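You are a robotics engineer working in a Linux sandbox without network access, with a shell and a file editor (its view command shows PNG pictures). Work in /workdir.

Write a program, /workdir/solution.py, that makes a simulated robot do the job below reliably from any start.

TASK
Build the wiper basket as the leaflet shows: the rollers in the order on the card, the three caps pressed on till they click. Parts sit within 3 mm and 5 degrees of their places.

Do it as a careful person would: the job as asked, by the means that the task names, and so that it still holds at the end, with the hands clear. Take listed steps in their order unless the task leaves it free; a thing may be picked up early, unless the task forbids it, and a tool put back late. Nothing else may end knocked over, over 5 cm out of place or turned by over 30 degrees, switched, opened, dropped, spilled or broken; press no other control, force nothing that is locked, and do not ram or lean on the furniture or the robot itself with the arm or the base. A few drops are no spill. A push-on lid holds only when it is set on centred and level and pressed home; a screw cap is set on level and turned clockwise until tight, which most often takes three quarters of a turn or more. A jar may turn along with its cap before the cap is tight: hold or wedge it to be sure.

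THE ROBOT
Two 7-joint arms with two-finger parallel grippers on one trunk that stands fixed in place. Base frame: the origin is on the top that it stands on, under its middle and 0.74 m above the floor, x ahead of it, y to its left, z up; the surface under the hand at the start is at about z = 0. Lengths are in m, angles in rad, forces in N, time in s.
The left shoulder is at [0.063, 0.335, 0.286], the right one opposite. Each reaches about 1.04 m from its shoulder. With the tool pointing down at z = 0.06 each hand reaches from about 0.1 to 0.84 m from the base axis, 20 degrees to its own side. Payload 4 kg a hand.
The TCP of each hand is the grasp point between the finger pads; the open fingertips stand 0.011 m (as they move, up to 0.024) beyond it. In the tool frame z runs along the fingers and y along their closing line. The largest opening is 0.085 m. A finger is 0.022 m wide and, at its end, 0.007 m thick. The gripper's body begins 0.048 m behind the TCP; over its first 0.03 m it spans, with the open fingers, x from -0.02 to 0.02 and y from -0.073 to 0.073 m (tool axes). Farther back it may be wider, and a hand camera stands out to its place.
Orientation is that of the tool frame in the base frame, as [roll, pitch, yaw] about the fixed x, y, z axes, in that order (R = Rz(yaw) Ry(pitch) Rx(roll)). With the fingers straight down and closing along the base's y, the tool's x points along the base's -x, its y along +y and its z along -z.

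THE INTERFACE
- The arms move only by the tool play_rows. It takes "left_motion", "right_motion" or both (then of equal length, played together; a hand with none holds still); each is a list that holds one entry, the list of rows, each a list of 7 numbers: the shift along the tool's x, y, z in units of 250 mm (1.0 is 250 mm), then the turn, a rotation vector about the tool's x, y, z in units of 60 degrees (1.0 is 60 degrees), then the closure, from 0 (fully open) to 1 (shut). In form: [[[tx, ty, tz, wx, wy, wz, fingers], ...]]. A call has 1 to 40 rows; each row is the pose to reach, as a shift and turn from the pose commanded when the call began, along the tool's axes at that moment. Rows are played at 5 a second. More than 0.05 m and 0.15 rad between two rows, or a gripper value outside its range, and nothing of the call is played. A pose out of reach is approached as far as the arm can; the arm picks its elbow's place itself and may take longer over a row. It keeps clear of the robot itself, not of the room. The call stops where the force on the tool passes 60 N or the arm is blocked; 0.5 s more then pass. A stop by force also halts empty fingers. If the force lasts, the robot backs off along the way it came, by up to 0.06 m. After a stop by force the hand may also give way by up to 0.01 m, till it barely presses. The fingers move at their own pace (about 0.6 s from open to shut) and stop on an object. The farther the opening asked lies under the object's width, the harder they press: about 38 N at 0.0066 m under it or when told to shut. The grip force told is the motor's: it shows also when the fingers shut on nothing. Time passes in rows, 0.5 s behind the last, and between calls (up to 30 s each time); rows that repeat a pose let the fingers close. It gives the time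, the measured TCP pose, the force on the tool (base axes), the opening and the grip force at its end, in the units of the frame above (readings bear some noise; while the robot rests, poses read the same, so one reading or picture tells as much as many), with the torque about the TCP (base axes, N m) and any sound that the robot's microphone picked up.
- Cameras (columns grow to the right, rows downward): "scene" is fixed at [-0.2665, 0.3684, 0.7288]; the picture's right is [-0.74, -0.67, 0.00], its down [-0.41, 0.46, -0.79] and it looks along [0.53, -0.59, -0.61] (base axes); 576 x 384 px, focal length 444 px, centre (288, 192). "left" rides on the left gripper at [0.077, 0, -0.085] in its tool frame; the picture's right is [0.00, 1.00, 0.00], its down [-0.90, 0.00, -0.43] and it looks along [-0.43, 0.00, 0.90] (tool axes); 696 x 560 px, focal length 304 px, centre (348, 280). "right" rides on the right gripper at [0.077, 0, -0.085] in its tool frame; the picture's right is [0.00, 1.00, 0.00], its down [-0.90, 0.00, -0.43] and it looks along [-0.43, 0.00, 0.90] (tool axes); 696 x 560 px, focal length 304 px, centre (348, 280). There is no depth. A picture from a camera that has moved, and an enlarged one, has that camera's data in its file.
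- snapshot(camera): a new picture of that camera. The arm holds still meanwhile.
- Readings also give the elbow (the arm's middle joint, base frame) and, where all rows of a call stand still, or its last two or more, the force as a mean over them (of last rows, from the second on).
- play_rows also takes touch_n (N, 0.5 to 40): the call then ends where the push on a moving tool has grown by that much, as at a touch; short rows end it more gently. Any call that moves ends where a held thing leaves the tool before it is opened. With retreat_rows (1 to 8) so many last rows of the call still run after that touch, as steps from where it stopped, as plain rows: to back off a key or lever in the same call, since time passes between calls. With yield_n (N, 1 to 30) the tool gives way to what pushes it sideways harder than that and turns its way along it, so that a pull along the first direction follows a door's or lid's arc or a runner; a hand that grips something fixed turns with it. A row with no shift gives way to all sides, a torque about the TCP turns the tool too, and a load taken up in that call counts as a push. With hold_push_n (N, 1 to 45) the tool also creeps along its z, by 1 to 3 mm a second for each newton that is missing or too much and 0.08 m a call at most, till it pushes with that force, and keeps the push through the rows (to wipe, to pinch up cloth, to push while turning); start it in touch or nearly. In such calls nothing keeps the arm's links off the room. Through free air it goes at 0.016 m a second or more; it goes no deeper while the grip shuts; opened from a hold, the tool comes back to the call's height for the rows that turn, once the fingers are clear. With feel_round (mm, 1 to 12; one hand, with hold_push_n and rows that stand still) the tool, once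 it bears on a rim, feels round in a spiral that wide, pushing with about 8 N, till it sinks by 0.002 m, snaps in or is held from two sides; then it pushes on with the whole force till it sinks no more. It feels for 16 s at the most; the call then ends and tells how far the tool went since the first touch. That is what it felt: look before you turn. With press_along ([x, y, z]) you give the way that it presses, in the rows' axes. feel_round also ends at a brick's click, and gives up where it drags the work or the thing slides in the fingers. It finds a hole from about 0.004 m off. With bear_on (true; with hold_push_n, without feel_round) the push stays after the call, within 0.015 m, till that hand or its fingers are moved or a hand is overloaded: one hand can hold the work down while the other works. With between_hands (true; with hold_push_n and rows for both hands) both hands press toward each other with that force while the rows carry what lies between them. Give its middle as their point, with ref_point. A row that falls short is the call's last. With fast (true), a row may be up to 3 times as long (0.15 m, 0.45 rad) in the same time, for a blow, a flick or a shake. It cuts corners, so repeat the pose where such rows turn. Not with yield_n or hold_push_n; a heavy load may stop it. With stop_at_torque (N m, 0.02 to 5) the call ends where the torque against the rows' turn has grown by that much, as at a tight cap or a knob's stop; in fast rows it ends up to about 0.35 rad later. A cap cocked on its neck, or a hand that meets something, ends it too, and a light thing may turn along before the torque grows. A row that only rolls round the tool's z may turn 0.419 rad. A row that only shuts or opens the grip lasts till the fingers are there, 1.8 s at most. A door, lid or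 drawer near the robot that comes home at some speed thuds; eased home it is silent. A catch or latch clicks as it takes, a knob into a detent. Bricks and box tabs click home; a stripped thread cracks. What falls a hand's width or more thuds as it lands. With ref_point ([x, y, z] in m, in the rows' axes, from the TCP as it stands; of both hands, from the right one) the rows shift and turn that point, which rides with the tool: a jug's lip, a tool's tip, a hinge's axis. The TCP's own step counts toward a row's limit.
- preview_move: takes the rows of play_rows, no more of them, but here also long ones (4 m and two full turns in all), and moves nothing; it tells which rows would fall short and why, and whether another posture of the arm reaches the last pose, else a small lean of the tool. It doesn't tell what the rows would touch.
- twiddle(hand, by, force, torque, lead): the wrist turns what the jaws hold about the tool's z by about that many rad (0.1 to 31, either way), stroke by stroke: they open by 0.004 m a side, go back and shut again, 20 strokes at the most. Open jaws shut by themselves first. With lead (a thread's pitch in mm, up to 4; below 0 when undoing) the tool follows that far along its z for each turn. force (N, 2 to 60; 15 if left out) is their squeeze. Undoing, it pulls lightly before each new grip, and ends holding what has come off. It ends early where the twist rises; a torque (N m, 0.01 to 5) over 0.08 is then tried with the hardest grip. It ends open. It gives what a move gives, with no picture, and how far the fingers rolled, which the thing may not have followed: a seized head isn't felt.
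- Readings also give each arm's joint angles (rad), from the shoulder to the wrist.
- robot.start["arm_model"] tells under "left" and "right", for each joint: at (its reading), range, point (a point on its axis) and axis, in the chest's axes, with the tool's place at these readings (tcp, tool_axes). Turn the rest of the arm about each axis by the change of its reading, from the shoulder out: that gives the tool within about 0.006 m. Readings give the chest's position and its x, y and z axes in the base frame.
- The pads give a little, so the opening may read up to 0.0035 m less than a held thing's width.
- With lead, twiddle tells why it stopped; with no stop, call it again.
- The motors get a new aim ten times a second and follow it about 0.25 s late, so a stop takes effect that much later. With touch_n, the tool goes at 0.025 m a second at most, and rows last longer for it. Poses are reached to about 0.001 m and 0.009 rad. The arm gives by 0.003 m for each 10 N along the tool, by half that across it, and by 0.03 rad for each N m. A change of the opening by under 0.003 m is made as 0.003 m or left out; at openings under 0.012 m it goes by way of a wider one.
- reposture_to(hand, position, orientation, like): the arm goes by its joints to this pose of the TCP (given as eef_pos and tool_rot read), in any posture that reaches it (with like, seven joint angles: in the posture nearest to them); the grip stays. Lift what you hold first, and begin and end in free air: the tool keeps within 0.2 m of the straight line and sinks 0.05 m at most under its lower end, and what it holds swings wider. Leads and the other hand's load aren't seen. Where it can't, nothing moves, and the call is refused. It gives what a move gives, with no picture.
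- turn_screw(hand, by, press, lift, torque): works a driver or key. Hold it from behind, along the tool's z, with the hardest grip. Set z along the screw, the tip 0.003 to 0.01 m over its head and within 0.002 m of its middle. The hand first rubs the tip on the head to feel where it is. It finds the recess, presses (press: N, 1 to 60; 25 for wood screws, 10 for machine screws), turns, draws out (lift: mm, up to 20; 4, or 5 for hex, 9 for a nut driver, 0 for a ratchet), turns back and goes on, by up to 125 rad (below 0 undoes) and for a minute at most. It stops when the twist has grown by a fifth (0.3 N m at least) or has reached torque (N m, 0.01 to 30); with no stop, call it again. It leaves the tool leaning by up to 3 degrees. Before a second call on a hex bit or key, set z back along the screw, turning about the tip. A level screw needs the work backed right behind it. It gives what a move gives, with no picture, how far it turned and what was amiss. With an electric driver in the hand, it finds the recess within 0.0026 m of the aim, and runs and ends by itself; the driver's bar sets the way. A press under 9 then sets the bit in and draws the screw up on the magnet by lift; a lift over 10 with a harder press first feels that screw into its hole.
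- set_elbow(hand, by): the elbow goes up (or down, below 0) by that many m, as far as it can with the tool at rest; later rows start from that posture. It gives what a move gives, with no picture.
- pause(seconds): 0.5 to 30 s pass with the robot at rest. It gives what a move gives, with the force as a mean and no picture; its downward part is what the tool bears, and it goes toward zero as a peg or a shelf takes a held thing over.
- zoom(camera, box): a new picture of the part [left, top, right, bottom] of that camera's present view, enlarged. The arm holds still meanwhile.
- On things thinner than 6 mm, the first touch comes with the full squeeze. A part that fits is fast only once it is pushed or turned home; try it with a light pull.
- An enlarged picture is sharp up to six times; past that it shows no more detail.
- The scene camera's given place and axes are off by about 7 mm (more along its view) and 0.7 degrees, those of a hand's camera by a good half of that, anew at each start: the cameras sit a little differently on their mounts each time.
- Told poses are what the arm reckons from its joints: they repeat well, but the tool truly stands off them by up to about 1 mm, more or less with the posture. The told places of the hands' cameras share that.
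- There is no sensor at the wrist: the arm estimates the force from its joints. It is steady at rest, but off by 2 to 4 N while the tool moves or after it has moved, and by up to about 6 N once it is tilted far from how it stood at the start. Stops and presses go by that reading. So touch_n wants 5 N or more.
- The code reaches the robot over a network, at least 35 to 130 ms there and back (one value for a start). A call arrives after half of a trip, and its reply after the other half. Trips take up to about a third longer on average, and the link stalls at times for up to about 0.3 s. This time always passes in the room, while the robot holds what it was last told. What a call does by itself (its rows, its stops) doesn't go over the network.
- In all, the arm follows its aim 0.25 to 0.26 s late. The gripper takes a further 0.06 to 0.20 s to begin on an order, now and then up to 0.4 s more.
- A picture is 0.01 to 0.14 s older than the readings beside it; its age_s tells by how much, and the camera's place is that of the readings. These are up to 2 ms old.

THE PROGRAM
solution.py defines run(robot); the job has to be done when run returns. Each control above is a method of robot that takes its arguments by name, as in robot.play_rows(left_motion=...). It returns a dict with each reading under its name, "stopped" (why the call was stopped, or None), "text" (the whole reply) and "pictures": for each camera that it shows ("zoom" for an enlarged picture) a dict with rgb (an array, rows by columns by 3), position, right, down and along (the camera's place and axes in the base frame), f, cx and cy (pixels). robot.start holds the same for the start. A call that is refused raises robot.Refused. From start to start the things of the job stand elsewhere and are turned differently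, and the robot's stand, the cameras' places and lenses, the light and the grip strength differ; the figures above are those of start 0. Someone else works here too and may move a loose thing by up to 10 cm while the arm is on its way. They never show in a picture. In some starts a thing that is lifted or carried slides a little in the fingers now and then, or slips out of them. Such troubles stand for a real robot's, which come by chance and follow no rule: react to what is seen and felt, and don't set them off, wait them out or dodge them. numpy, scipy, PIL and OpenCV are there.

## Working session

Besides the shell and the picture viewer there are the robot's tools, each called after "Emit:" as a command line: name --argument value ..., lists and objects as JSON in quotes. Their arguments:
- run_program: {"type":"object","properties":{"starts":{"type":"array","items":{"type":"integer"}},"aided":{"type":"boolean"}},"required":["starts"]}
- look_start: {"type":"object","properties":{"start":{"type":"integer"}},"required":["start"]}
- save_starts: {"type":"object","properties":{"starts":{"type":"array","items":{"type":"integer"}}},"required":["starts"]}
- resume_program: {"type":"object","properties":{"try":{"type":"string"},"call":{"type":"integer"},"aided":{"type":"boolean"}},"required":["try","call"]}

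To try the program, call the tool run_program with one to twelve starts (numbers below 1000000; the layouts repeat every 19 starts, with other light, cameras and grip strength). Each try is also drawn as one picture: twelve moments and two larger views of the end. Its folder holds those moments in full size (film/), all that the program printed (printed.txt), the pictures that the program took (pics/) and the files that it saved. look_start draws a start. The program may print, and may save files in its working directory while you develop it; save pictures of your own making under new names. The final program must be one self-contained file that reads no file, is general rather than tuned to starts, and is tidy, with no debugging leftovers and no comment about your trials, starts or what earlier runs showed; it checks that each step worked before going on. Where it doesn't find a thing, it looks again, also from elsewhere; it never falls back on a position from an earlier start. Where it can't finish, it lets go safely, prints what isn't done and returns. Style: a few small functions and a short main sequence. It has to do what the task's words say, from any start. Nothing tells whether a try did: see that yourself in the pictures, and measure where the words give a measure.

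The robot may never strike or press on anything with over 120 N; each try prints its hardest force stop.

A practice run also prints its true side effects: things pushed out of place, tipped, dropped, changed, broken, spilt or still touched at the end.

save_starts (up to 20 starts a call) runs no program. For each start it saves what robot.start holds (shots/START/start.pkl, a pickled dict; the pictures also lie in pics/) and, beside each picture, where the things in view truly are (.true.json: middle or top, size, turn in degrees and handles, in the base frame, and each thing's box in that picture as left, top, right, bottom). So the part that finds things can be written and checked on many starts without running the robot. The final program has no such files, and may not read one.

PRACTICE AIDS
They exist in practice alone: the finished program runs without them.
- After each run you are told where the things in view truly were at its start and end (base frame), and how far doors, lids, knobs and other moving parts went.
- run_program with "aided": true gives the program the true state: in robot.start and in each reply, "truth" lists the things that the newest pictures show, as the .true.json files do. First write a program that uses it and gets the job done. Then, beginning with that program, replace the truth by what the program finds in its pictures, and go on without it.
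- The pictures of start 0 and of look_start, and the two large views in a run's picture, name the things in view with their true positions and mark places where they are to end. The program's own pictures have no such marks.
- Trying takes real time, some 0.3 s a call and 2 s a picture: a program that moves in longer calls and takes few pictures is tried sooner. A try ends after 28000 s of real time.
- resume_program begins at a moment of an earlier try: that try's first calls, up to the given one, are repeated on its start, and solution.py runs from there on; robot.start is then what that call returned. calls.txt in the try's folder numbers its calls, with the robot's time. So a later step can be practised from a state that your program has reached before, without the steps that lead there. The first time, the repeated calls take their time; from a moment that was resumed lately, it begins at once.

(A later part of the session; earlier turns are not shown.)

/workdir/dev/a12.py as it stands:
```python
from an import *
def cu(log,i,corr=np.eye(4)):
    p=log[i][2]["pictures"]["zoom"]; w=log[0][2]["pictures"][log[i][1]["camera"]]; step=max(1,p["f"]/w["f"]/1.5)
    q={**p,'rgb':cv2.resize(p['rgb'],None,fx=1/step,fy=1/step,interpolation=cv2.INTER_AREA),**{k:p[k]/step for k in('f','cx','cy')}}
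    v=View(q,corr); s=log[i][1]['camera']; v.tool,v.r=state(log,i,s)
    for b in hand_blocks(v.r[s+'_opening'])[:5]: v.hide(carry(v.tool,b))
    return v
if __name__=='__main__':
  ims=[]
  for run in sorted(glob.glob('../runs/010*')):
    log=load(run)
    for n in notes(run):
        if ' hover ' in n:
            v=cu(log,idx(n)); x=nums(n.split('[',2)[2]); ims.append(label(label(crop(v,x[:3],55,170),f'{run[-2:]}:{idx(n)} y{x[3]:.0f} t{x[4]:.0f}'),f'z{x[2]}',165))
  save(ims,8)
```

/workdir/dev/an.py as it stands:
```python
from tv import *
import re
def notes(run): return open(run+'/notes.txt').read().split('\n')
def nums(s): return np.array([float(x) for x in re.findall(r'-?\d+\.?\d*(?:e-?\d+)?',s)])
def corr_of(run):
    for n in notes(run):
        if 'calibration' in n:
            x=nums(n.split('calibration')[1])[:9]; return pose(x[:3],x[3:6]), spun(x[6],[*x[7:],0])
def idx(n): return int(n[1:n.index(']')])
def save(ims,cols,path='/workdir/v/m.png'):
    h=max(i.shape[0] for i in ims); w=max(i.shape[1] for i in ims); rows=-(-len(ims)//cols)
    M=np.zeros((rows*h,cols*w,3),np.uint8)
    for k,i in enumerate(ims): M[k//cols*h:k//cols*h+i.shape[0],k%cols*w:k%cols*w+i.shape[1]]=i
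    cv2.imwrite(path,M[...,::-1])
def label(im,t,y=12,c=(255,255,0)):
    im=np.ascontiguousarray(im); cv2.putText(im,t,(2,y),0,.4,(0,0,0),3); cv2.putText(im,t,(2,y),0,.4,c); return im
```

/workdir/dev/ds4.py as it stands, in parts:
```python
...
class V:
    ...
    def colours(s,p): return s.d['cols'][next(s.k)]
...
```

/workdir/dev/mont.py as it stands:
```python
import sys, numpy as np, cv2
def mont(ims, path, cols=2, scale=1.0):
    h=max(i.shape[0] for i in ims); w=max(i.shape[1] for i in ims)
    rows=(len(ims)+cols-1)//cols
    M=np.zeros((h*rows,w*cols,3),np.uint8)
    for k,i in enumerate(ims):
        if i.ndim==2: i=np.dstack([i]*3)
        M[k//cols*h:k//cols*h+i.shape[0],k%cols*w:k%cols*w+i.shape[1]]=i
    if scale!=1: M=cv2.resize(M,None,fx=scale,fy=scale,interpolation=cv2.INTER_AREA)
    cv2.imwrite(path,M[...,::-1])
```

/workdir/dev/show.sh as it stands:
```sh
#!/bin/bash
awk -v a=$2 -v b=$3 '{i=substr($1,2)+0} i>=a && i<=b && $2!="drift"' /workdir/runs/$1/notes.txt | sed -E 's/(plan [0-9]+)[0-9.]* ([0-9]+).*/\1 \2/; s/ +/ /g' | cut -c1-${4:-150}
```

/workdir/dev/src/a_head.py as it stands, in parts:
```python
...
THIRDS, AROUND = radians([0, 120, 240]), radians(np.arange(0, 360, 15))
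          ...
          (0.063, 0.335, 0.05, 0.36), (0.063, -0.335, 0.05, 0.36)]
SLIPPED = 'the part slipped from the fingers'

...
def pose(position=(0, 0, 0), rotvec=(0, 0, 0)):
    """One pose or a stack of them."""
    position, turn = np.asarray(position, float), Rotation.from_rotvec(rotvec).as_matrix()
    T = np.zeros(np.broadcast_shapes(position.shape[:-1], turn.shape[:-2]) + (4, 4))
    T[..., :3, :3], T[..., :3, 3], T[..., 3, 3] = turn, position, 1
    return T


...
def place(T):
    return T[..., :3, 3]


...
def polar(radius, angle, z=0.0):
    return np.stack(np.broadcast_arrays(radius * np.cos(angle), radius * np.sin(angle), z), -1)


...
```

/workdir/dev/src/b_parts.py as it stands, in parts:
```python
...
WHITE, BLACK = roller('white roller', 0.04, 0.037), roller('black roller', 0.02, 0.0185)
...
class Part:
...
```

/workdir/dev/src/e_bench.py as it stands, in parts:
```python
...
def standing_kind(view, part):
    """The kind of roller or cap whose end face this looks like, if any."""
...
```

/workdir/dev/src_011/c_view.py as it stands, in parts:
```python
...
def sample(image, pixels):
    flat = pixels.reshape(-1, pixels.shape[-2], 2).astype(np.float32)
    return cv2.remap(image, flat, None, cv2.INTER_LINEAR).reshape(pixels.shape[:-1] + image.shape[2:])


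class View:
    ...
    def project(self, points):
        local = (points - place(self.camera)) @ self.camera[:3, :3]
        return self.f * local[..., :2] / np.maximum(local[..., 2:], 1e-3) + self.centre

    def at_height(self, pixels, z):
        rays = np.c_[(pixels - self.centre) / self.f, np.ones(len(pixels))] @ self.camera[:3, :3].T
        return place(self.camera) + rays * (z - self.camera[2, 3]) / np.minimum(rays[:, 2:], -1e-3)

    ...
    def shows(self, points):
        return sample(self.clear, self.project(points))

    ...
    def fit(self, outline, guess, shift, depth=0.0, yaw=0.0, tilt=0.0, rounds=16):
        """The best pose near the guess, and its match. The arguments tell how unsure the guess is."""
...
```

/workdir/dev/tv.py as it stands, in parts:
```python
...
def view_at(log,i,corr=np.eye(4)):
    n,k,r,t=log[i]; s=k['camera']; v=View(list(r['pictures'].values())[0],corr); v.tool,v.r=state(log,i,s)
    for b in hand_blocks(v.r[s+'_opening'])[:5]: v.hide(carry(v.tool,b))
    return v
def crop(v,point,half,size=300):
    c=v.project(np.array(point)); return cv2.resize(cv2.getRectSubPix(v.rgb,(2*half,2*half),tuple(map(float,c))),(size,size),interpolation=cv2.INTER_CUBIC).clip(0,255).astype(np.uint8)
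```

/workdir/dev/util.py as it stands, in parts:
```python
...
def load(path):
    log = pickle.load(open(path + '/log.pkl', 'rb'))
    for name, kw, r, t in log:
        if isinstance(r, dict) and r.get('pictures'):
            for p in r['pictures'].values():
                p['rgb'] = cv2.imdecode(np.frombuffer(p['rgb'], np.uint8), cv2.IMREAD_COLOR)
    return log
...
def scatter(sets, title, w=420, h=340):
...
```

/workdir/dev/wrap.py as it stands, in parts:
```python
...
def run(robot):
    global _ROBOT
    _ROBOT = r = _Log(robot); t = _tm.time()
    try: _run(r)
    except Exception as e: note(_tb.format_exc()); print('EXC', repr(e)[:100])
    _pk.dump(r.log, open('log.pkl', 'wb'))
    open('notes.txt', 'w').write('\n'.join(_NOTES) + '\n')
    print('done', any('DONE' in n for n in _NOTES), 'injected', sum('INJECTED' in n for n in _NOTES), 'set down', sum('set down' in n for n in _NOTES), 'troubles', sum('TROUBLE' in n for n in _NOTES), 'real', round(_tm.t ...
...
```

Emit:
run_program --starts '[76,77,78,79,80,83,85,86,87,88,89,90]'

```text
start 76: the program ran to its end; ended at 1249 s after 460 calls; force stops 0; side effects: none; picture: runs/017_start76/film.png
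truly, at the start (base frame, m): short black roller middle [0.177, -0.286, 0.014], turned -90.0 degrees; long white roller middle [0.236, 0.189, 0.024], turned -121.0 degrees; long white roller middle [0.203, 0.143, 0.024], turned -121.0 degrees; short black roller middle [0.173, -0.342, 0.014], turned -90.0 degrees; long white roller middle [0.177, 0.091, 0.024], turned -121.0 degrees; short black roller middle [0.177, -0.401, 0.014], turned -90.0 degrees; long white roller middle [0.281, 0.16, 0.024], turned -121.0 degrees; short black roller middle [0.231, -0.287, 0.014], turned -90.0 degrees; short black roller middle [0.235, -0.346, 0.014], turned -90.0 degrees; long white roller middle [0.254, 0.108, 0.024], turned -121.0 degrees; long white roller middle [0.223, 0.062, 0.024], turned -121.0 degrees; short black roller middle [0.232, -0.401, 0.014], turned -90.0 degrees; middle ring middle [0.41, 0.065, 0.015], turned -90.0 degrees; drive spider middle [0.406, -0.201, 0.014], turned 1.0 degrees; blue retaining cap middle [0.186, -0.21, 0.009], turned -67.0 degrees; blue retaining cap middle [0.401, -0.501, 0.009], turned 0.0 degrees
truly, at the end (base frame, m): long white roller middle [0.287, -0.082, 0.106], turned 29.0 degrees; long white roller middle [0.355, -0.12, 0.106], turned -166.0 degrees; short black roller middle [0.355, -0.12, 0.136], turned -73.0 degrees; long white roller middle [0.287, -0.081, 0.06], turned 60.0 degrees; short black roller middle [0.288, -0.08, 0.136], turned -44.0 degrees; long white roller middle [0.12, 0.16, 0.02], turned 53.0 degrees; short black roller middle [0.287, -0.081, 0.03], turned 20.0 degrees; short black roller middle [0.287, -0.159, 0.07], turned -151.0 degrees; long white roller middle [0.287, -0.159, 0.04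], turned -136.0 degrees; long white roller middle [0.355, -0.121, 0.04], turned -135.0 degrees; short black roller middle [0.288, -0.159, 0.096], turned -60.0 degrees; middle ring middle [0.31, -0.12, 0.083], turned 150.0 degrees; drive spider middle [0.406, -0.201, 0.014], turned 1.0 degrees; blue retaining cap middle [0.186, -0.21, 0.009], turned -67.0 degrees; blue retaining cap middle [0.401, -0.501, 0.009], turned 0.0 degrees; blue retaining cap middle [0.279, -0.491, 0.009], turned -104.0 degrees
Not done: no further white roller is to be found. Only the first 12 of the 17 parts are on the base.
done False injected 2 set down 2 troubles 5 real 4042 in calls 3424 pics 144

start 77: the program did not end by itself; ended at 488 s after 234 calls; force stops 0; side effects: none; picture: runs/017_start77/film.png
truly, at the start (base frame, m): short black roller middle [0.181, -0.26, 0.014], turned -80.0 degrees; long white roller middle [0.176, 0.236, 0.024], turned -72.0 degrees; long white roller middle [0.189, 0.182, 0.024], turned -72.0 degrees; short black roller middle [0.187, -0.316, 0.014], turned -80.0 degrees; long white roller middle [0.211, 0.127, 0.024], turned -72.0 degrees; short black roller middle [0.201, -0.373, 0.014], turned -80.0 degrees; long white roller middle [0.228, 0.252, 0.024], turned -72.0 degrees; short black roller middle [0.234, -0.252, 0.014], turned -80.0 degrees; short black roller middle [0.248, -0.309, 0.014], turned -80.0 degrees; long white roller middle [0.249, 0.197, 0.024], turned -72.0 degrees; long white roller middle [0.263, 0.143, 0.024], turned -72.0 degrees; short black roller middle [0.255, -0.364, 0.014], turned -80.0 degrees; middle ring middle [0.398, 0.172, 0.015], turned -86.0 degrees; drive spider middle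 [0.406, -0.258, 0.014], turned -84.0 degrees; blue retaining cap middle [0.151, -0.124, 0.009], turned 89.0 degrees; blue retaining cap middle [0.422, -0.14, 0.009], turned 74.0 degrees
truly, at the end (base frame, m): short black roller middle [0.356, -0.07, 0.07], turned -79.0 degrees; long white roller middle [0.176, 0.236, 0.024], turned -72.0 degrees; long white roller middle [0.189, 0.182, 0.024], turned -72.0 degrees; short black roller middle [0.187, -0.316, 0.014], turned -80.0 degrees; long white roller middle [0.288, -0.11, 0.04], turned -72.0 degrees; short black roller middle [0.201, -0.373, 0.014], turned -80.0 degrees; long white roller middle [0.228, 0.252, 0.024], turned -72.0 degrees; short black roller middle [0.288, -0.031, 0.03], turned 26.0 degrees; short black roller middle [0.288, -0.109, 0.07], turned -154.0 degrees; long white roller middle [0.288, -0.031, 0.06], turned 93.0 degrees; long white roller middle [0.355, -0.071, 0.04], turned -100.0 degrees; short black roller middle [0.255, -0.364, 0.014], turned -80.0 degrees; middle ring middle [0.313, 0.201, 0.011], turned 169.0 degrees; drive spider middle [0.406, -0.258, 0.014], turned -84.0 degrees; blue retaining cap middle [0.151, -0.124, 0.009], turned 89.0 degrees; blue retaining cap middle [0.422, -0.14, 0.009], turned 74.0 degrees

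start 78: the simulator could not run this start; take another

start 79: the program ran to its end; ended at 1614 s after 669 calls; force stops 0; side effects: none; picture: runs/017_start79/film.png
truly, at the start (base frame, m): short black roller middle [0.237, -0.305, 0.014], turned -90.0 degrees; long white roller middle [0.154, 0.162, 0.024], turned -85.0 degrees; long white roller middle [0.155, 0.106, 0.024], turned -85.0 degrees; short black roller middle [0.233, -0.361, 0.014], turned -90.0 degrees; long white roller middle [0.164, 0.048, 0.024], turned -85.0 degrees; short black roller middle [0.237, -0.42, 0.014], turned -90.0 degrees; long white roller middle [0.208, 0.165, 0.024], turned -85.0 degrees; short black roller middle [0.291, -0.306, 0.014], turned -90.0 degrees; short black roller middle [0.294, -0.365, 0.014], turned -90.0 degrees; long white roller middle [0.217, 0.107, 0.024], turned -85.0 degrees; long white roller middle [0.218, 0.051, 0.024], turned -85.0 degrees; short black roller middle [0.291, -0.421, 0.014], turned -90.0 degrees; middle ring middle [0.381, 0.062, 0.015], turned -59.0 degrees; drive spider middle [0.411, -0.293, 0.014], turned -82.0 degrees; blue retaining cap middle [0.166, -0.135, 0.009], turned -79.0 degrees; blue retaining cap middle [0.44, -0.205, 0.009], turned 59.0 degrees
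truly, at the end (base frame, m): short black roller middle [0.287, -0.081, 0.03], turned -56.0 degrees; long white roller middle [0.355, -0.12, 0.106], turned -130.0 degrees; long white roller middle [0.288, -0.081, 0.06], turned 96.0 degrees; short black roller middle [0.287, -0.081, 0.136], turned -42.0 degrees; long white roller middle [0.287, -0.082, 0.106], turned 59.0 degrees; short black roller middle [0.355, -0.12, 0.136], turned 177.0 degrees; long white roller middle [0.287, -0.159, 0.04], turned -130.0 degrees; long white roller middle [0.288, -0.158, 0.126], turned -178.0 degrees; short black roller middle [0.287, -0.158, 0.096], turned -60.0 degrees; middle ring middle [0.31, -0.12, 0.083], turned -90.0 degrees; drive spider middle [0.321, -0.12, 0.16], turned -90.0 degrees; blue retaining cap middle [0.287, -0.081, 0.162], turned -52.0 degrees; blue retaining cap middle [0.287, -0.159, 0.162], turned -8.0 degrees; blue retaining cap middle [0.355, -0.12, 0.162], turned -96.0 degrees; steel drip cup middle [0.2, -0.635, 0.031], turned -90.0 degrees; purple drop counter middle [0.26, -0.635, 0.028], turned -90.0 degrees
done True injected 5 set down 7 troubles 9 real 5096 in calls 4664 pics 157

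start 80: the simulator could not run this start; take another

start 83: the program ran to its end; ended at 1002 s after 470 calls; force stops 0; side effects: none; picture: runs/017_start83/film.png
truly, at the start (base frame, m): short black roller middle [0.231, -0.287, 0.014], turned -90.0 degrees; long white roller middle [0.226, 0.17, 0.024], turned -119.0 degrees; long white roller middle [0.196, 0.123, 0.024], turned -119.0 degrees; short black roller middle [0.227, -0.343, 0.014], turned -90.0 degrees; long white roller middle [0.171, 0.07, 0.024], turned -119.0 degrees; short black roller middle [0.231, -0.402, 0.014], turned -90.0 degrees; long white roller middle [0.273, 0.143, 0.024], turned -119.0 degrees; short black roller middle [0.285, -0.288, 0.014], turned -90.0 degrees; short black roller middle [0.289, -0.347, 0.014], turned -90.0 degrees; long white roller middle [0.248, 0.09, 0.024], turned -119.0 degrees; long white roller middle [0.218, 0.043, 0.024], turned -119.0 degrees; short black roller middle [0.285, -0.403, 0.014], turned -90.0 degrees; middle ring middle [0.405, 0.097, 0.015], turned -92.0 degrees; drive spider middle [0.399, -0.273, 0.014], turned -83.0 degrees; blue retaining cap middle [0.192, -0.13, 0.009], turned -120.0 degrees; blue retaining cap middle [0.323, -0.569, 0.009], turned -44.0 degrees
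truly, at the end (base frame, m): short black roller middle [0.355, -0.12, 0.07], turned -44.0 degrees; long white roller middle [0.356, -0.12, 0.106], turned -162.0 degrees; long white roller middle [0.288, -0.081, 0.106], turned 48.0 degrees; short black roller middle [0.288, -0.159, 0.096], turned -76.0 degrees; long white roller middle [0.288, -0.159, 0.04], turned -133.0 degrees; short black roller middle [0.356, -0.12, 0.136], turned -60.0 degrees; long white roller middle [0.288, -0.081, 0.06], turned 31.0 degrees; short black roller middle [0.288, -0.081, 0.03], turned -28.0 degrees; short black roller middle [0.288, -0.159, 0.07], turned -165.0 degrees; long white roller middle [0.356, -0.12, 0.04], turned -148.0 degrees; long white roller middle [0.288, -0.159, 0.126], turned -163.0 degrees; short black roller middle [0.287, -0.081, 0.136], turned -46.0 degrees; middle ring middle [0.31, -0.12, 0.083], turned -150.0 degrees; drive spider middle [0.322, -0.12, 0.16], turned -90.0 degrees; blue retaining cap middle [0.287, -0.159, 0.162], turned -29.0 degrees; blue retaining cap middle [0.355, -0.12, 0.162], turned -65.0 degrees
done True injected 5 set down 0 troubles 8 real 3695 in calls 3534 pics 99

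start 85: the program ran to its end; ended at 1245 s after 511 calls; force stops 0; side effects: none; picture: runs/017_start85/film.png
truly, at the start (base frame, m): short black roller middle [0.25, -0.19, 0.014], turned -116.0 degrees; long white roller middle [0.198, 0.135, 0.024], turned -111.0 degrees; long white roller middle [0.173, 0.084, 0.024], turned -111.0 degrees; short black roller middle [0.222, -0.239, 0.014], turned -116.0 degrees; long white roller middle [0.156, 0.028, 0.024], turned -111.0 degrees; short black roller middle [0.2, -0.293, 0.014], turned -116.0 degrees; long white roller middle [0.248, 0.114, 0.024], turned -111.0 degrees; short black roller middle [0.298, -0.215, 0.014], turned -116.0 degrees; short black roller middle [0.276, -0.269, 0.014], turned -116.0 degrees; long white roller middle [0.23, 0.058, 0.024], turned -111.0 degrees; long white roller middle [0.206, 0.007, 0.024], turned -111.0 degrees; short black roller middle [0.249, -0.318, 0.014], turned -116.0 degrees; middle ring middle [0.429, 0.133, 0.015], turned -54.0 degrees; drive spider middle [0.424, -0.246, 0.014], turned 78.0 degrees; blue retaining cap middle [0.314, -0.486, 0.009], turned -140.0 degrees; blue retaining cap middle [0.427, -0.437, 0.009], turned 140.0 degrees
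truly, at the end (base frame, m): short black roller middle [0.405, -0.071, 0.07], turned -146.0 degrees; long white roller middle [0.337, -0.109, 0.126], turned -142.0 degrees; long white roller middle [0.405, -0.07, 0.106], turned 159.0 degrees; short black roller middle [0.405, -0.07, 0.136], turned -26.0 degrees; long white roller middle [0.337, -0.031, 0.106], turned 70.0 degrees; short black roller middle [0.337, -0.031, 0.136], turned -146.0 degrees; long white roller middle [0.338, -0.031, 0.06], turned -4.0 degrees; short black roller middle [0.338, -0.031, 0.03], turned -33.0 degrees; short black roller middle [0.337, -0.11, 0.07], turned 170.0 degrees; long white roller middle [0.338, -0.109, 0.04], turned -142.0 degrees; short black roller middle [0.338, -0.108, 0.096], turned -116.0 degrees; middle ring middle [0.36, -0.07, 0.083], turned -90.0 degrees; drive spider middle [0.355, -0.08, 0.16], turned 150.0 degrees; blue retaining cap middle [0.405, -0.07, 0.162], turned 49.0 degrees; blue retaining cap middle [0.337, -0.031, 0.162], turned 178.0 degrees; blue retaining cap middle [0.347, -0.048, 0.16], turned -156.0 degrees
Not done: no further cap is to be found. Only the first 16 of the 17 parts are on the base.
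done False injected 4 set down 1 troubles 5 real 4497 in calls 4191 pics 132

start 86: the simulator could not run this start; take another

start 87: the program ran to its end; ended at 1070 s after 497 calls; force stops 0; side effects: none; picture: runs/017_start87/film.png
truly, at the start (base frame, m): short black roller middle [0.239, 0.308, 0.014], turned -92.0 degrees; long white roller middle [0.188, 0.739, 0.024], turned -76.0 degrees; long white roller middle [0.197, 0.683, 0.024], turned -76.0 degrees; short black roller middle [0.232, 0.252, 0.014], turned -92.0 degrees; long white roller middle [0.215, 0.627, 0.024], turned -76.0 degrees; short black roller middle [0.234, 0.193, 0.014], turned -92.0 degrees; long white roller middle [0.24, 0.75, 0.024], turned -76.0 degrees; short black roller middle [0.293, 0.304, 0.014], turned -92.0 degrees; short black roller middle [0.294, 0.245, 0.014], turned -92.0 degrees; long white roller middle [0.258, 0.694, 0.024], turned -76.0 degrees; long white roller middle [0.268, 0.639, 0.024], turned -76.0 degrees; short black roller middle [0.288, 0.19, 0.014], turned -92.0 degrees; middle ring middle [0.402, 0.66, 0.015], turned -95.0 degrees; drive spider middle [0.407, 0.284, 0.014], turned -81.0 degrees; blue retaining cap middle [0.069, 0.409, 0.009], turned -34.0 degrees; blue retaining cap middle [0.436, 0.447, 0.009], turned 38.0 degrees
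truly, at the end (base frame, m): short black roller middle [0.288, 0.519, 0.03], turned -68.0 degrees; long white roller middle [0.355, 0.48, 0.106], turned -167.0 degrees; long white roller middle [0.287, 0.519, 0.06], turned -102.0 degrees; long white roller middle [0.288, 0.441, 0.04], turned 102.0 degrees; short black roller middle [0.288, 0.519, 0.136], turned -32.0 degrees; long white roller middle [0.287, 0.519, 0.106], turned -135.0 degrees; short black roller middle [0.355, 0.479, 0.136], turned -5.0 degrees; long white roller middle [0.288, 0.441, 0.126], turned 168.0 degrees; long white roller middle [0.356, 0.48, 0.04], turned -122.0 degrees; short black roller middle [0.288, 0.442, 0.096], turned -108.0 degrees; middle ring middle [0.31, 0.48, 0.083], turned 150.0 degrees; drive spider middle [0.304, 0.49, 0.16], turned 30.0 degrees; blue retaining cap middle [0.355, 0.48, 0.162], turned -109.0 degrees; blue retaining cap middle [0.287, 0.441, 0.162], turned 32.0 degrees; blue retaining cap middle [0.287, 0.519, 0.162], turned 52.0 degrees; roller tray middle [0.227, 0.689, 0.006], turned -76.0 degrees
done True injected 5 set down 3 troubles 6 real 3852 in calls 3434 pics 104

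start 88: the program did not end by itself; ended at 574 s after 274 calls; force stops 0; side effects: wb black3 on the floor; picture: runs/017_start88/film.png
truly, at the start (base frame, m): short black roller middle [0.219, -0.258, 0.014], turned -97.0 degrees; long white roller middle [0.241, 0.227, 0.024], turned -127.0 degrees; long white roller middle [0.204, 0.184, 0.024], turned -127.0 degrees; short black roller middle [0.208, -0.314, 0.014], turned -97.0 degrees; long white roller middle [0.172, 0.135, 0.024], turned -127.0 degrees; short black roller middle [0.204, -0.372, 0.014], turned -97.0 degrees; long white roller middle [0.283, 0.194, 0.024], turned -127.0 degrees; short black roller middle [0.272, -0.266, 0.014], turned -97.0 degrees; short black roller middle [0.268, -0.325, 0.014], turned -97.0 degrees; long white roller middle [0.251, 0.145, 0.024], turned -127.0 degrees; long white roller middle [0.215, 0.102, 0.024], turned -127.0 degrees; short black roller middle [0.258, -0.38, 0.014], turned -97.0 degrees; middle ring middle [0.446, 0.159, 0.015], turned -86.0 degrees; drive spider middle [0.413, -0.249, 0.014], turned -72.0 degrees; blue retaining cap middle [0.455, -0.362, 0.009], turned -1.0 degrees; blue retaining cap middle [0.367, -0.398, 0.009], turned 26.0 degrees
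truly, at the end (base frame, m): short black roller middle [0.338, -0.031, 0.03], turned -29.0 degrees; long white roller middle [0.312, 0.374, 0.011], turned 144.0 degrees; long white roller middle [0.337, -0.031, 0.106], turned 69.0 degrees; short black roller middle [0.337, -0.108, 0.07], turned 144.0 degrees; long white roller middle [0.338, -0.031, 0.06], turned 70.0 degrees; short black roller middle [0.204, -0.372, 0.014], turned -97.0 degrees; long white roller middle [0.338, -0.109, 0.04], turned -142.0 degrees; short black roller middle [0.574, -1.135, -0.729], turned -48.0 degrees; short black roller middle [0.405, -0.07, 0.07], turned -51.0 degrees; long white roller middle [0.406, -0.07, 0.04], turned -157.0 degrees; long white roller middle [0.389, 0.098, 0.011], turned -29.0 degrees; short black roller middle [0.258, -0.38, 0.014], turned -97.0 degrees; middle ring middle [0.36, -0.07, 0.083], turned 150.0 degrees; drive spider middle [0.413, -0.249, 0.014], turned -72.0 degrees; blue retaining cap middle [0.455, -0.362, 0.009], turned -1.0 degrees; blue retaining cap middle [0.367, -0.398, 0.009], turned 26.0 degrees

start 89: the program ran to its end; ended at 1121 s after 459 calls; force stops 0; side effects: none; picture: runs/017_start89/film.png
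truly, at the start (base frame, m): short black roller middle [0.265, -0.261, 0.014], turned -102.0 degrees; long white roller middle [0.131, 0.113, 0.024], turned -56.0 degrees; long white roller middle [0.159, 0.064, 0.024], turned -56.0 degrees; short black roller middle [0.25, -0.315, 0.014], turned -102.0 degrees; long white roller middle [0.195, 0.018, 0.024], turned -56.0 degrees; short black roller middle [0.241, -0.373, 0.014], turned -102.0 degrees; long white roller middle [0.176, 0.142, 0.024], turned -56.0 degrees; short black roller middle [0.318, -0.274, 0.014], turned -102.0 degrees; short black roller middle [0.309, -0.332, 0.014], turned -102.0 degrees; long white roller middle [0.212, 0.096, 0.024], turned -56.0 degrees; long white roller middle [0.241, 0.048, 0.024], turned -56.0 degrees; short black roller middle [0.294, -0.386, 0.014], turned -102.0 degrees; middle ring middle [0.447, 0.131, 0.015], turned -76.0 degrees; drive spider middle [0.435, -0.229, 0.014], turned -81.0 degrees; blue retaining cap middle [0.466, -0.346, 0.009], turned 18.0 degrees; blue retaining cap middle [0.456, -0.422, 0.009], turned -129.0 degrees
truly, at the end (base frame, m): short black roller middle [0.405, -0.071, 0.07], turned -117.0 degrees; long white roller middle [0.338, -0.031, 0.06], turned 95.0 degrees; short black roller middle [0.337, -0.109, 0.07], turned 121.0 degrees; long white roller middle [0.337, -0.109, 0.04], turned -55.0 degrees; short black roller middle [0.151, -0.263, 0.011], turned 172.0 degrees; long white roller middle [0.337, -0.031, 0.106], turned 94.0 degrees; short black roller middle [0.337, -0.031, 0.03], turned -35.0 degrees; short black roller middle [0.338, -0.109, 0.096], turned 162.0 degrees; long white roller middle [0.405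, -0.071, 0.106], turned -26.0 degrees; long white roller middle [0.405, -0.071, 0.04], turned -116.0 degrees; short black roller middle [0.338, -0.03, 0.136], turned -118.0 degrees; middle ring middle [0.36, -0.07, 0.083], turned -90.0 degrees; drive spider middle [0.435, -0.229, 0.014], turned -81.0 degrees; blue retaining cap middle [0.466, -0.346, 0.009], turned 18.0 degrees; blue retaining cap middle [0.456, -0.422, 0.009], turned -129.0 degrees; blue retaining cap middle [0.492, -0.507, 0.009], turned 155.0 degrees
Not done: no further black roller is to be found. Only the first 11 of the 17 parts are on the base.
done False injected 5 set down 3 troubles 9 real 3766 in calls 3407 pics 128

start 90: the program ran to its end; ended at 1177 s after 470 calls; force stops 0; side effects: none; picture: runs/017_start90/film.png
truly, at the start (base frame, m): short black roller middle [0.204, 0.071, 0.014], turned -90.0 degrees; long white roller middle [0.266, 0.523, 0.024], turned -96.0 degrees; long white roller middle [0.256, 0.468, 0.024], turned -96.0 degrees; short black roller middle [0.2, 0.015, 0.014], turned -90.0 degrees; long white roller middle [0.253, 0.409, 0.024], turned -96.0 degrees; short black roller middle [0.204, -0.044, 0.014], turned -90.0 degrees; long white roller middle [0.32, 0.516, 0.024], turned -96.0 degrees; short black roller middle [0.258, 0.07, 0.014], turned -90.0 degrees; short black roller middle [0.262, 0.011, 0.014], turned -90.0 degrees; long white roller middle [0.317, 0.457, 0.024], turned -96.0 degrees; long white roller middle [0.307, 0.402, 0.024], turned -96.0 degrees; short black roller middle [0.258, -0.045, 0.014], turned -90.0 degrees; middle ring middle [0.449, 0.471, 0.015], turned -79.0 degrees; drive spider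 middle [0.405, -0.007, 0.014], turned -115.0 degrees; blue retaining cap middle [0.307, -0.126, 0.009], turned 53.0 degrees; blue retaining cap middle [0.378, -0.146, 0.009], turned 12.0 degrees
truly, at the end (base frame, m): long white roller middle [0.405, 0.23, 0.106], turned -97.0 degrees; short black roller middle [0.404, 0.23, 0.136], turned -105.0 degrees; long white roller middle [0.406, 0.23, 0.04], turned -126.0 degrees; middle ring middle [0.36, 0.23, 0.083], turned 150.0 degrees; drive spider middle [0.437, 0.0, 0.014], turned 104.0 degrees; collector drive middle [0.356, -0.63, 0.062], turned -90.0 degrees
Not done: no further spider is to be found. Only the first 13 of the 17 parts are on the base.
done False injected 4 set down 3 troubles 4 real 4066 in calls 3719 pics 124
```

```bash
cd /workdir/dev; free -g | head -2; for s in 77 88 78 80 86; do echo == $s; ls ../runs/017_start$s 2>&1 | tr '\n' ' '; cat ../runs/017_start$s/printed.txt 2>/dev/null | tail -5; tail -4 ../runs/017_start$s/calls.txt 2>/dev/null| cut -c1-200; done; ls -la --time-style=full-iso ../runs/017_start77/pics | tail -3; ls -ld --time-style=full-iso ../runs/017_*; tail -3 ../runs/011_start84/calls.txt | cut -c1-200
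```

```text
               total        used        free      shared  buff/cache   available
Mem:               3           0           3           0           0           3
== 77
calls.txt film film.png pics printed.txt solution.py 231 477.4 s zoom
232 483.9 s play_rows
233 484.0 s snapshot
234 487.7 s zoom
== 88
calls.txt film film.png pics printed.txt solution.py 271 562.6 s snapshot
272 565.4 s zoom
273 571.9 s play_rows
274 574.0 s reposture_to
== 78
pics printed.txt solution.py == 80
pics printed.txt solution.py == 86
pics printed.txt solution.py -rw-r--r-- 1 agent agent 581989 1970-01-01 00:00:00.000000000 +0000 271_right.png
-rw-r--r-- 1 agent agent    202 1970-01-01 00:00:00.000000000 +0000 272_zoom.json
-rw-r--r-- 1 agent agent 547762 1970-01-01 00:00:00.000000000 +0000 272_zoom.png
drwxr-xr-x 4 agent agent 4096 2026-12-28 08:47:18.219857695 +0000 ../runs/017_start76
drwxr-xr-x 4 agent agent 4096 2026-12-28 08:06:30.907967601 +0000 ../runs/017_start77
drwxr-xr-x 4 agent agent 4096 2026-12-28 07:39:00.252041730 +0000 ../runs/017_start78
drwxr-xr-x 4 agent agent 4096 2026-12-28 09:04:30.615811331 +0000 ../runs/017_start79
drwxr-xr-x 4 agent agent 4096 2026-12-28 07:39:31.368040333 +0000 ../runs/017_start80
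drwxr-xr-x 4 agent agent 4096 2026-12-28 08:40:50.763875095 +0000 ../runs/017_start83
drwxr-xr-x 4 agent agent 4096 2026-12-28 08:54:58.851837008 +0000 ../runs/017_start85
drwxr-xr-x 4 agent agent 4096 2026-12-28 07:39:32.000040304 +0000 ../runs/017_start86
drwxr-xr-x 4 agent agent 4096 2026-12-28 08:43:30.559867919 +0000 ../runs/017_start87
drwxr-xr-x 4 agent agent 4096 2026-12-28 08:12:14.363952177 +0000 ../runs/017_start88
drwxr-xr-x 4 agent agent 4096 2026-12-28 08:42:40.343870174 +0000 ../runs/017_start89
drwxr-xr-x 4 agent agent 4096 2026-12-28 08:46:58.127858597 +0000 ../runs/017_start90
132 462.1 s reposture_to
133 462.2 s snapshot
134 465.7 s zoom
```

```bash
cd /workdir/dev; for s in 76 85 89 90 79 83 87; do echo == $s; grep -E "TROUBLE|INJECTED|set down" ../runs/017_start$s/notes.txt | sed -E 's/ +/ /g; s/TROUBLE //; s/(set down [A-Za-z]+ \[[^]]*\]).*/\1/; s/the part slipped from the fingers/slip/' | tr '\n' ';' | cut -c1-1100; echo; done
```

```text
== 76
[168] INJECTED [0.2564, 0.1185, 0.3001];[169] slip;[208] set down False [0.3493 0.2394 0.032 ];[240] INJECTED [0.3016, -0.1978, 0.2801];[241] slip;[358] set down True [0.1006 0.1598 0.026 ];[368] the white roller is not where it was;[374] the white roller is not where it was;[380] the white roller is not where it was;

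== 85
[43] INJECTED [0.3066, -0.2175, 0.1411];[44] slip;[226] INJECTED [0.2818, -0.1945, 0.2684];[227] slip;[292] set down True [ 0.3999 -0.3419 0.026 ];[355] INJECTED [0.3538, -0.0604, 0.2043];[356] slip;[376] the cap did not go down to its seat;[405] INJECTED [0.3802, -0.4328, 0.29];[406] slip;

== 89
[43] INJECTED [0.324, -0.2703, 0.1413];[44] slip;[109] INJECTED [0.226, 0.0745, 0.3002];[110] slip;[157] INJECTED [0.312, -0.3037, 0.3004];[158] slip;[220] the white roller is not where it was;[228] the white roller is not where it was;[243] set down False [0.2796 0.1696 0.0253];[263] set down True [0.3521 0.0943 0.026 ];[276] INJECTED [0.3749, 0.0806, 0.155];[277] slip;[343] INJECTED [0.3688, -0.3143, 0.3];[344] slip;[382] the black roller did not go down to its seat;[387] the black roller sits badly in the fingers;[392] set down False [0.3636 0.0853 0.0054];

== 90
[47] INJECTED [0.3598, 0.2905, 0.2053];[48] slip;[273] set down True [0.3517 0.6331 0.026 ];[286] INJECTED [0.4168, 0.52, 0.2892];[287] slip;[304] set down True [0.3233 0.6215 0.026 ];[336] INJECTED [0.3408, 0.4044, 0.3001];[337] slip;[356] set down True [0.3517 0.6331 0.026 ];[386] INJECTED [0.3667, 0.1926, 0.2691];[387] slip;

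== 79
[42] INJECTED [0.3055, -0.2998, 0.2203];[43] slip;[78] INJECTED [0.3417, -0.0955, 0.2739];[79] slip;[141] the fingers missed the black roller;[191] INJECTED [0.4192, 0.0417, 0.2562];[192] slip;[306] the fingers missed the fallen black roller;[325] set down False [ 0.3923 -0.4361 0.0277];[345] set down True [ 0.2626 -0.5244 0.026 ];[374] the white roller is not where it was;[411] set down True [0.3015 0.0398 0.026 ];[425] slip;[441] set down True [0.3015 0.0398 0.026 ];[514] INJECTED [0.441, -0.1983, 0.2601];[515] slip;[528] INJECTED [0.3471, -0.0885, 0.2044];[529] slip;[588] set down True [0.3015 0.0398 0.026 ];[606] set down False [0.3104 0.1603 0.0256];[624] set down True [0.3015 0.0398 0.026 ];

== 83
[60] the white roller is not where it was;[158] INJECTED [0.3605, 0.0809, 0.2799];[159] slip;[168] something is in the way of the middle ring;[181] something is in the way of the middle ring;[193] INJECTED [0.3606, -0.0207, 0.2897];[194] slip;[205] INJECTED [0.3406, 0.0586, 0.1609];[206] slip;[236] INJECTED [0.2018, 0.1191, 0.1553];[237] slip;[269] INJECTED [0.2328, 0.1678, 0.1904];[270] slip;

== 87
[44] INJECTED [0.2972, 0.4991, 0.2704];[45] slip;[112] INJECTED [0.2587, 0.6666, 0.3001];[113] slip;[126] INJECTED [0.1939, 0.6912, 0.1554];[127] slip;[174] INJECTED [0.2839, 0.2186, 0.2602];[175] slip;[203] INJECTED [0.3563, 0.6656, 0.2597];[204] slip;[310] set down True [0.1191 0.8406 0.026 ];[333] out of reach;[351] set down False [0.315 0.8379 0.0284];[368] set down True [0.3032 0.8449 0.026 ];
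```

```bash
cd /workdir/dev; ./show.sh 017_start76 356 376 200 | grep -v " plan "; ./show.sh 017_start89 343 460 150 | grep -v " plan " | sed -E 's/ loose .*(f[bw]\([^)]*\)[0-9.]*).*/ loose \1/; s/ loose s.*//' | tr '\n' ';' | cut -c1-2500; cat > v1.py <<'E'
from a12 import *
def shots(run,P,lo,hi,n,half=.05):
    log=load(run); corr,base=corr_of(run); out=[]
    for i in range(lo,min(hi,len(log))):
        if log[i][0] in('snapshot','zoom'):
            v=cu(log,i,corr) if log[i][0]=='zoom' else view_at(log,i,corr); p=v.project(np.array(P))
            if v.shows(np.array([P]))[0]>0: out.append((norm(p-v.centre)/v.f,i,log[i][0][0],v))
    return [label(crop(v,P,int(v.f*half/norm(P-place(v.camera))),200),f'{run[-2:]}:{i}{m}') for _,i,m,v in sorted(out,key=lambda o:o[0])[:n]]
if __name__=='__main__':
    save(shots('../runs/017_start76',[.12,.16,.04],360,376,4)+shots('../runs/017_start89',[.151,-.263,.012],160,460,5)+shots('../runs/017_start90',[.437,0,.014],387,460,3,.08),6)
E
python3 v1.py
```

```text
[358] set down True [0.1006 0.1598 0.026 ] [0.0006 0.0006 0.0068] [-1.3 -1.2 -0.1]
[364] loose c(399,-502)0.76 c(277,-492)0.73 c(186,-211)0.74 s(406,-212)0.82 wr(119,161)0.86
[368] confirm white roller False [0.1191 0.1601 0.004 ] 0.0 0.8403
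[368] TROUBLE the white roller is not where it was
[371] loose c(399,-502)0.76 c(277,-492)0.73 c(186,-211)0.74 s(406,-212)0.82 wr(119,161)0.86
[374] confirm white roller False [0.1192 0.1598 0.004 ] 0.0 0.8476
[374] TROUBLE the white roller is not where it was
[343] INJECTED [0.3688, -0.3143, 0.3];[344] TROUBLE the part slipped from the fingers;[348] loose c(493,-508)0.74 c(456,-422)0.76 s(423,-230)0.86 wr(131,113)0.74 c(466,-346)0.76;[352] loose c(493,-508)0.74 c(456,-422)0.76 s(423,-230)0.86 wr(131,113)0.74 c(466,-346)0.76;[355] loose c(493,-508)0.74 c(456,-422)0.76 s(423,-230)0.86 c(466,-346)0.76 wr(130,113)0.74;[358] loose c(493,-508)0.74 c(456,-422)0.76 s(423,-230)0.86 c(466,-346)0.76 wr(130,113)0.74;[361] loose c(493,-508)0.74 c(456,-422)0.76 s(423,-230)0.86 c(466,-346)0.76 wr(130,113)0.74;[364] loose c(493,-508)0.74 c(456,-422)0.76 s(423,-230)0.86 c(466,-346)0.76 br(131,106)0.67;[368] confirm black roller False [0.1301 0.1134 0.004 ] 0.0 0.687;[370] confirm black roller True [0.1297 0.112 0.004 ] 0.0 0.3819;[372] gripped 0.0235 [-0.4 0.7 0.6];[377] aim 0.6028 [ 0.8 -1. 22.3] [ 0.8 -3.4 -0. ] base 0.3554 [ 1.14 -0.23] 0.0235 fits 0.4261 0.6028;[380] lowered [-1.1 1.4 45.6] -0.0 True;[381] EVENT play_rows 875.4 stopped in row 1 (right hand): it sank and bears again, or is held from two sides; the commanded pos;[381] felt [ 0.6 1.3 35.5];[382] lowered [ 0.7 1.4 35.5] -0.0 True;[382] TROUBLE the black roller did not go down to its seat;[387] aim 0.1397 [-1.6 -2.9 -0.2] [-0.4 0.7 -0. ] base 0.323 [ 1.04 -0.29] 0.0224 fits 0.1397 0.2397;[387] TROUBLE the black roller sits badly in the fingers;[392] set down False [0.3636 0.0853 0.0054] [ 0.0003 -0.0011 0.0206] [0.3 0.6 2.3];[397] loose c(493,-508)0.74 c(456,-422)0.76 s(423,-230)0.86 c(466,-346)0.76;[400] loose c(493,-508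)0.74 c(456,-422)0.76 s(423,-230)0.86 c(466,-346)0.76;[405] loose c(493,-508)0.74 c(456,-422)0.76 s(423,-230)0.86 c(466,-346)0.76;[408];[408];[408];[412];[415];[420];[423];[426];[429];[432];[432];[437];[441];[441];[441];[444];[447];
```

View /workdir/v/m.png

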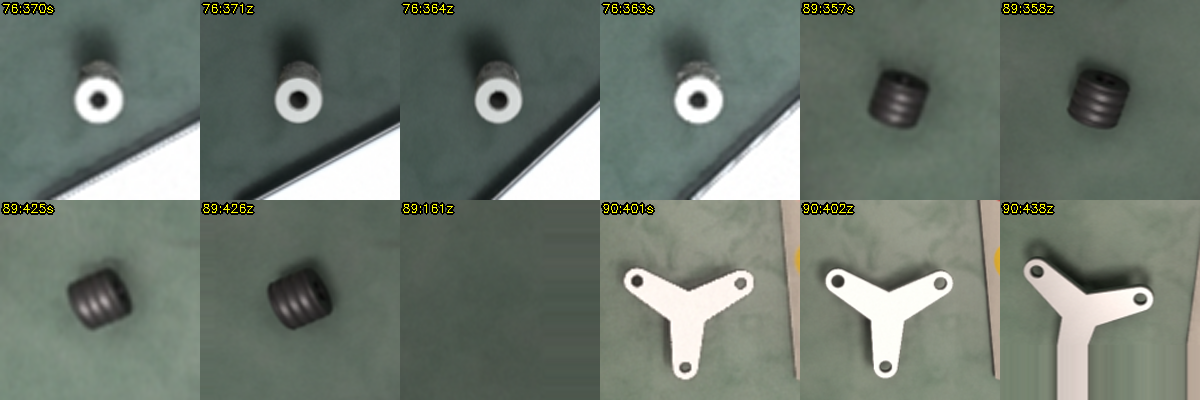

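```bash
cd /workdir/dev; cat > wbk.py <<'E'
from a12 import *
def one(run):
    if not glob.glob(run+'/notes.txt') or not corr_of(run): return []
    log=load(run); corr,base=corr_of(run); N=notes(run); out=[]; T=[]; last=None; since=0
    for n in N:
        w=n.split()
        if len(w)<3: continue
        if w[1]=='confirm': last=(w[2],nums(n.split('[',2)[2])[:3],idx(n)) if w[3]=='roller' else None
        if w[1]=='aim' and last and float(w[2])>.45 and abs(nums(n.split('[',2)[2])[2])<8: T.append(last); last=None
    if run[-11:]=='017_start76': T.append(('white',np.array([.119,.16,.004]),381))
    if run[-11:]=='017_start89': T.append(('white',np.array([.131,.113,.004]),371))
    I={idx(n):n.split()[1][0]+('c' if ' True ' in n else '') for n in N if ' loose ' in n or ' confirm ' in n}
    for i,m in list(I.items()):
        if m=='l' and log[i][0]=='zoom' and log[i-1][0]=='snapshot': I[i-1]='l'
    for i,m in I.items():
        if log[i][0] not in('zoom','snapshot'): continue
        v=cu(log,i,corr) if log[i][0]=='zoom' else view_at(log,i,corr)
        for name,P,j in T:
            K=WHITE if name=='white' else BLACK
            if j<i or v.shows(P+polar(.017,AROUND,K.height)).min()<1 or norm((P-place(v.camera))[:2])>.3: continue
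            Tf,mt=v.fit(K.outline,pose(P),.0015,rounds=8)
            if mt<.4 or norm(place(Tf)-P)>.004: continue
            top=place(Tf)+[0,0,K.height]; O=BLACK if K is WHITE else WHITE; alt=v.at_height(v.project(top)[None],O.height+.004)[0]-[0,0,O.height]
            mo=v.fit(O.outline,pose(alt),.001,rounds=8)[1]; ray=place(v.camera)-top; h=int(v.f*.025/norm(ray))
            prof=np.array([v.colours(top+polar(r,AROUND)) for r in (.002,.0075,.011,.0115,.012,.0125,.017)])
            tab=np.median(v.rgb[v.bare>0],0) if (v.bare>0).sum()>300 else np.full(3,np.nan)
            out.append(dict(run=run[-11:],i=i,mode=m+log[i][0][0],white=K is WHITE,m=mt,mo=mo,prof=prof,tab=tab,ang=np.degrees(np.arccos(ray[2]/norm(ray))),dist=norm(ray),
                bare=sample(v.bare,v.project(top+polar(.017,AROUND))).mean(),im=crop(v,top,h,80),ok=standing_kind(v,Part(K,Tf,mt)) is K,
                side=v.colours(top+ray*[1,1,0]/norm(ray[:2])*.012-[0,0,.01]+polar(.0003,AROUND))))
    return out
if __name__=='__main__':
    from multiprocessing import Pool
    cv2.setNumThreads(1)
    D=sum(Pool(2).map(one,sorted(glob.glob('../runs/01[167]_*')+glob.glob('../runs/009_*')),1),[]); pickle.dump(D,open('wbk.pkl','wb'))
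    from collections import Counter
    print(sorted(Counter((d['white'],d['mode'],d['bare']>.5,d['ok']) for d in D).items()))
E
time python3 wbk.py | sed 's/np.True_/T/g; s/np.False_/F/g'
```

```text
[((False, 'ccs', F, False), 55), ((False, 'ccs', F, True), 86), ((False, 'ccz', F, False), 151), ((False, 'ccz', F, True), 66), ((False, 'ccz', T, False), 7), ((False, 'ccz', T, True), 5), ((False, 'cs', F, False), 3), ((False, 'cs', F, True), 206), ((False, 'cz', F, True), 327), ((False, 'cz', T, True), 13), ((False, 'ls', F, False), 7), ((False, 'ls', F, True), 460), ((False, 'ls', T, False), 3), ((False, 'ls', T, True), 16), ((False, 'lz', F, False), 1), ((False, 'lz', F, True), 77), ((False, 'lz', T, True), 13), ((True, 'ccs', F, False), 32), ((True, 'ccs', F, True), 119), ((True, 'ccs', T, True), 1), ((True, 'ccz', F, False), 109), ((True, 'ccz', F, True), 68), ((True, 'ccz', T, False), 5), ((True, 'ccz', T, True), 3), ((True, 'cs', F, True), 226), ((True, 'cz', F, False), 8), ((True, 'cz', F, True), 278), ((True, 'cz', T, False), 3), ((True, 'cz', T, True), 7), ((True, 'ls', F, False), 3), ((True, 'ls', F, True), 368), ((True, 'ls', T, True), 9), ((True, 'lz', F, False), 3), ((True, 'lz', F, True), 70), ((True, 'lz', T, True), 10)]
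real	2m26.354s
user	4m33.912s
sys	0m12.876s
```

```bash
cd /workdir/dev; cat > wbk2.py <<'E'
from a12 import *
from util import scatter
D=pickle.load(open('wbk.pkl','rb'))
for d in D:
    L=np.median(d['prof'].mean(2),1); d.update(core=L[0],face=L[1],ring=L[2:6].min(),bes=L[6],t=d['tab'].mean(),sd=d['side'].mean())
def sc(S,fx,fy,t):
    sets=[]
    for w,b,c in ((0,0,(0,0,0)),(1,0,(255,0,0)),(0,1,(0,0,255)),(1,1,(0,190,0))):
        Q=[(fx(d),fy(d)) for d in S if d['white']==w and (d['bare']>.5)==b]; Q=np.array([q for q in Q if np.isfinite(q).all()]).reshape(-1,2); sets.append((Q[:,0],Q[:,1],c))
    return scatter(sets,t)
F=[d for d in D if d['mode'][:2]!='cc']; C=[d for d in D if d['mode'][:2]=='cc']
save([sc(F,lambda d:d['face'],lambda d:min(3,d['face']/d['t']),'face vs face/table'),sc(F,lambda d:d['face'],lambda d:min(3,d['face']/d['bes']),'face vs face/beside'),
 sc(F,lambda d:d['face'],lambda d:d['ring']/min(d['face'],d['bes']),'face vs ring/min'),sc(F,lambda d:d['ang'],lambda d:d['sd'],'angle vs side'),
 sc(F,lambda d:d['dist'],lambda d:d['m']-d['mo'],'dist vs match-other'),sc(C,lambda d:d['dist'],lambda d:d['m']-d['mo'],'close: dist vs match-other')],3)
E
python3 wbk2.py
```

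```text
(no output)
```

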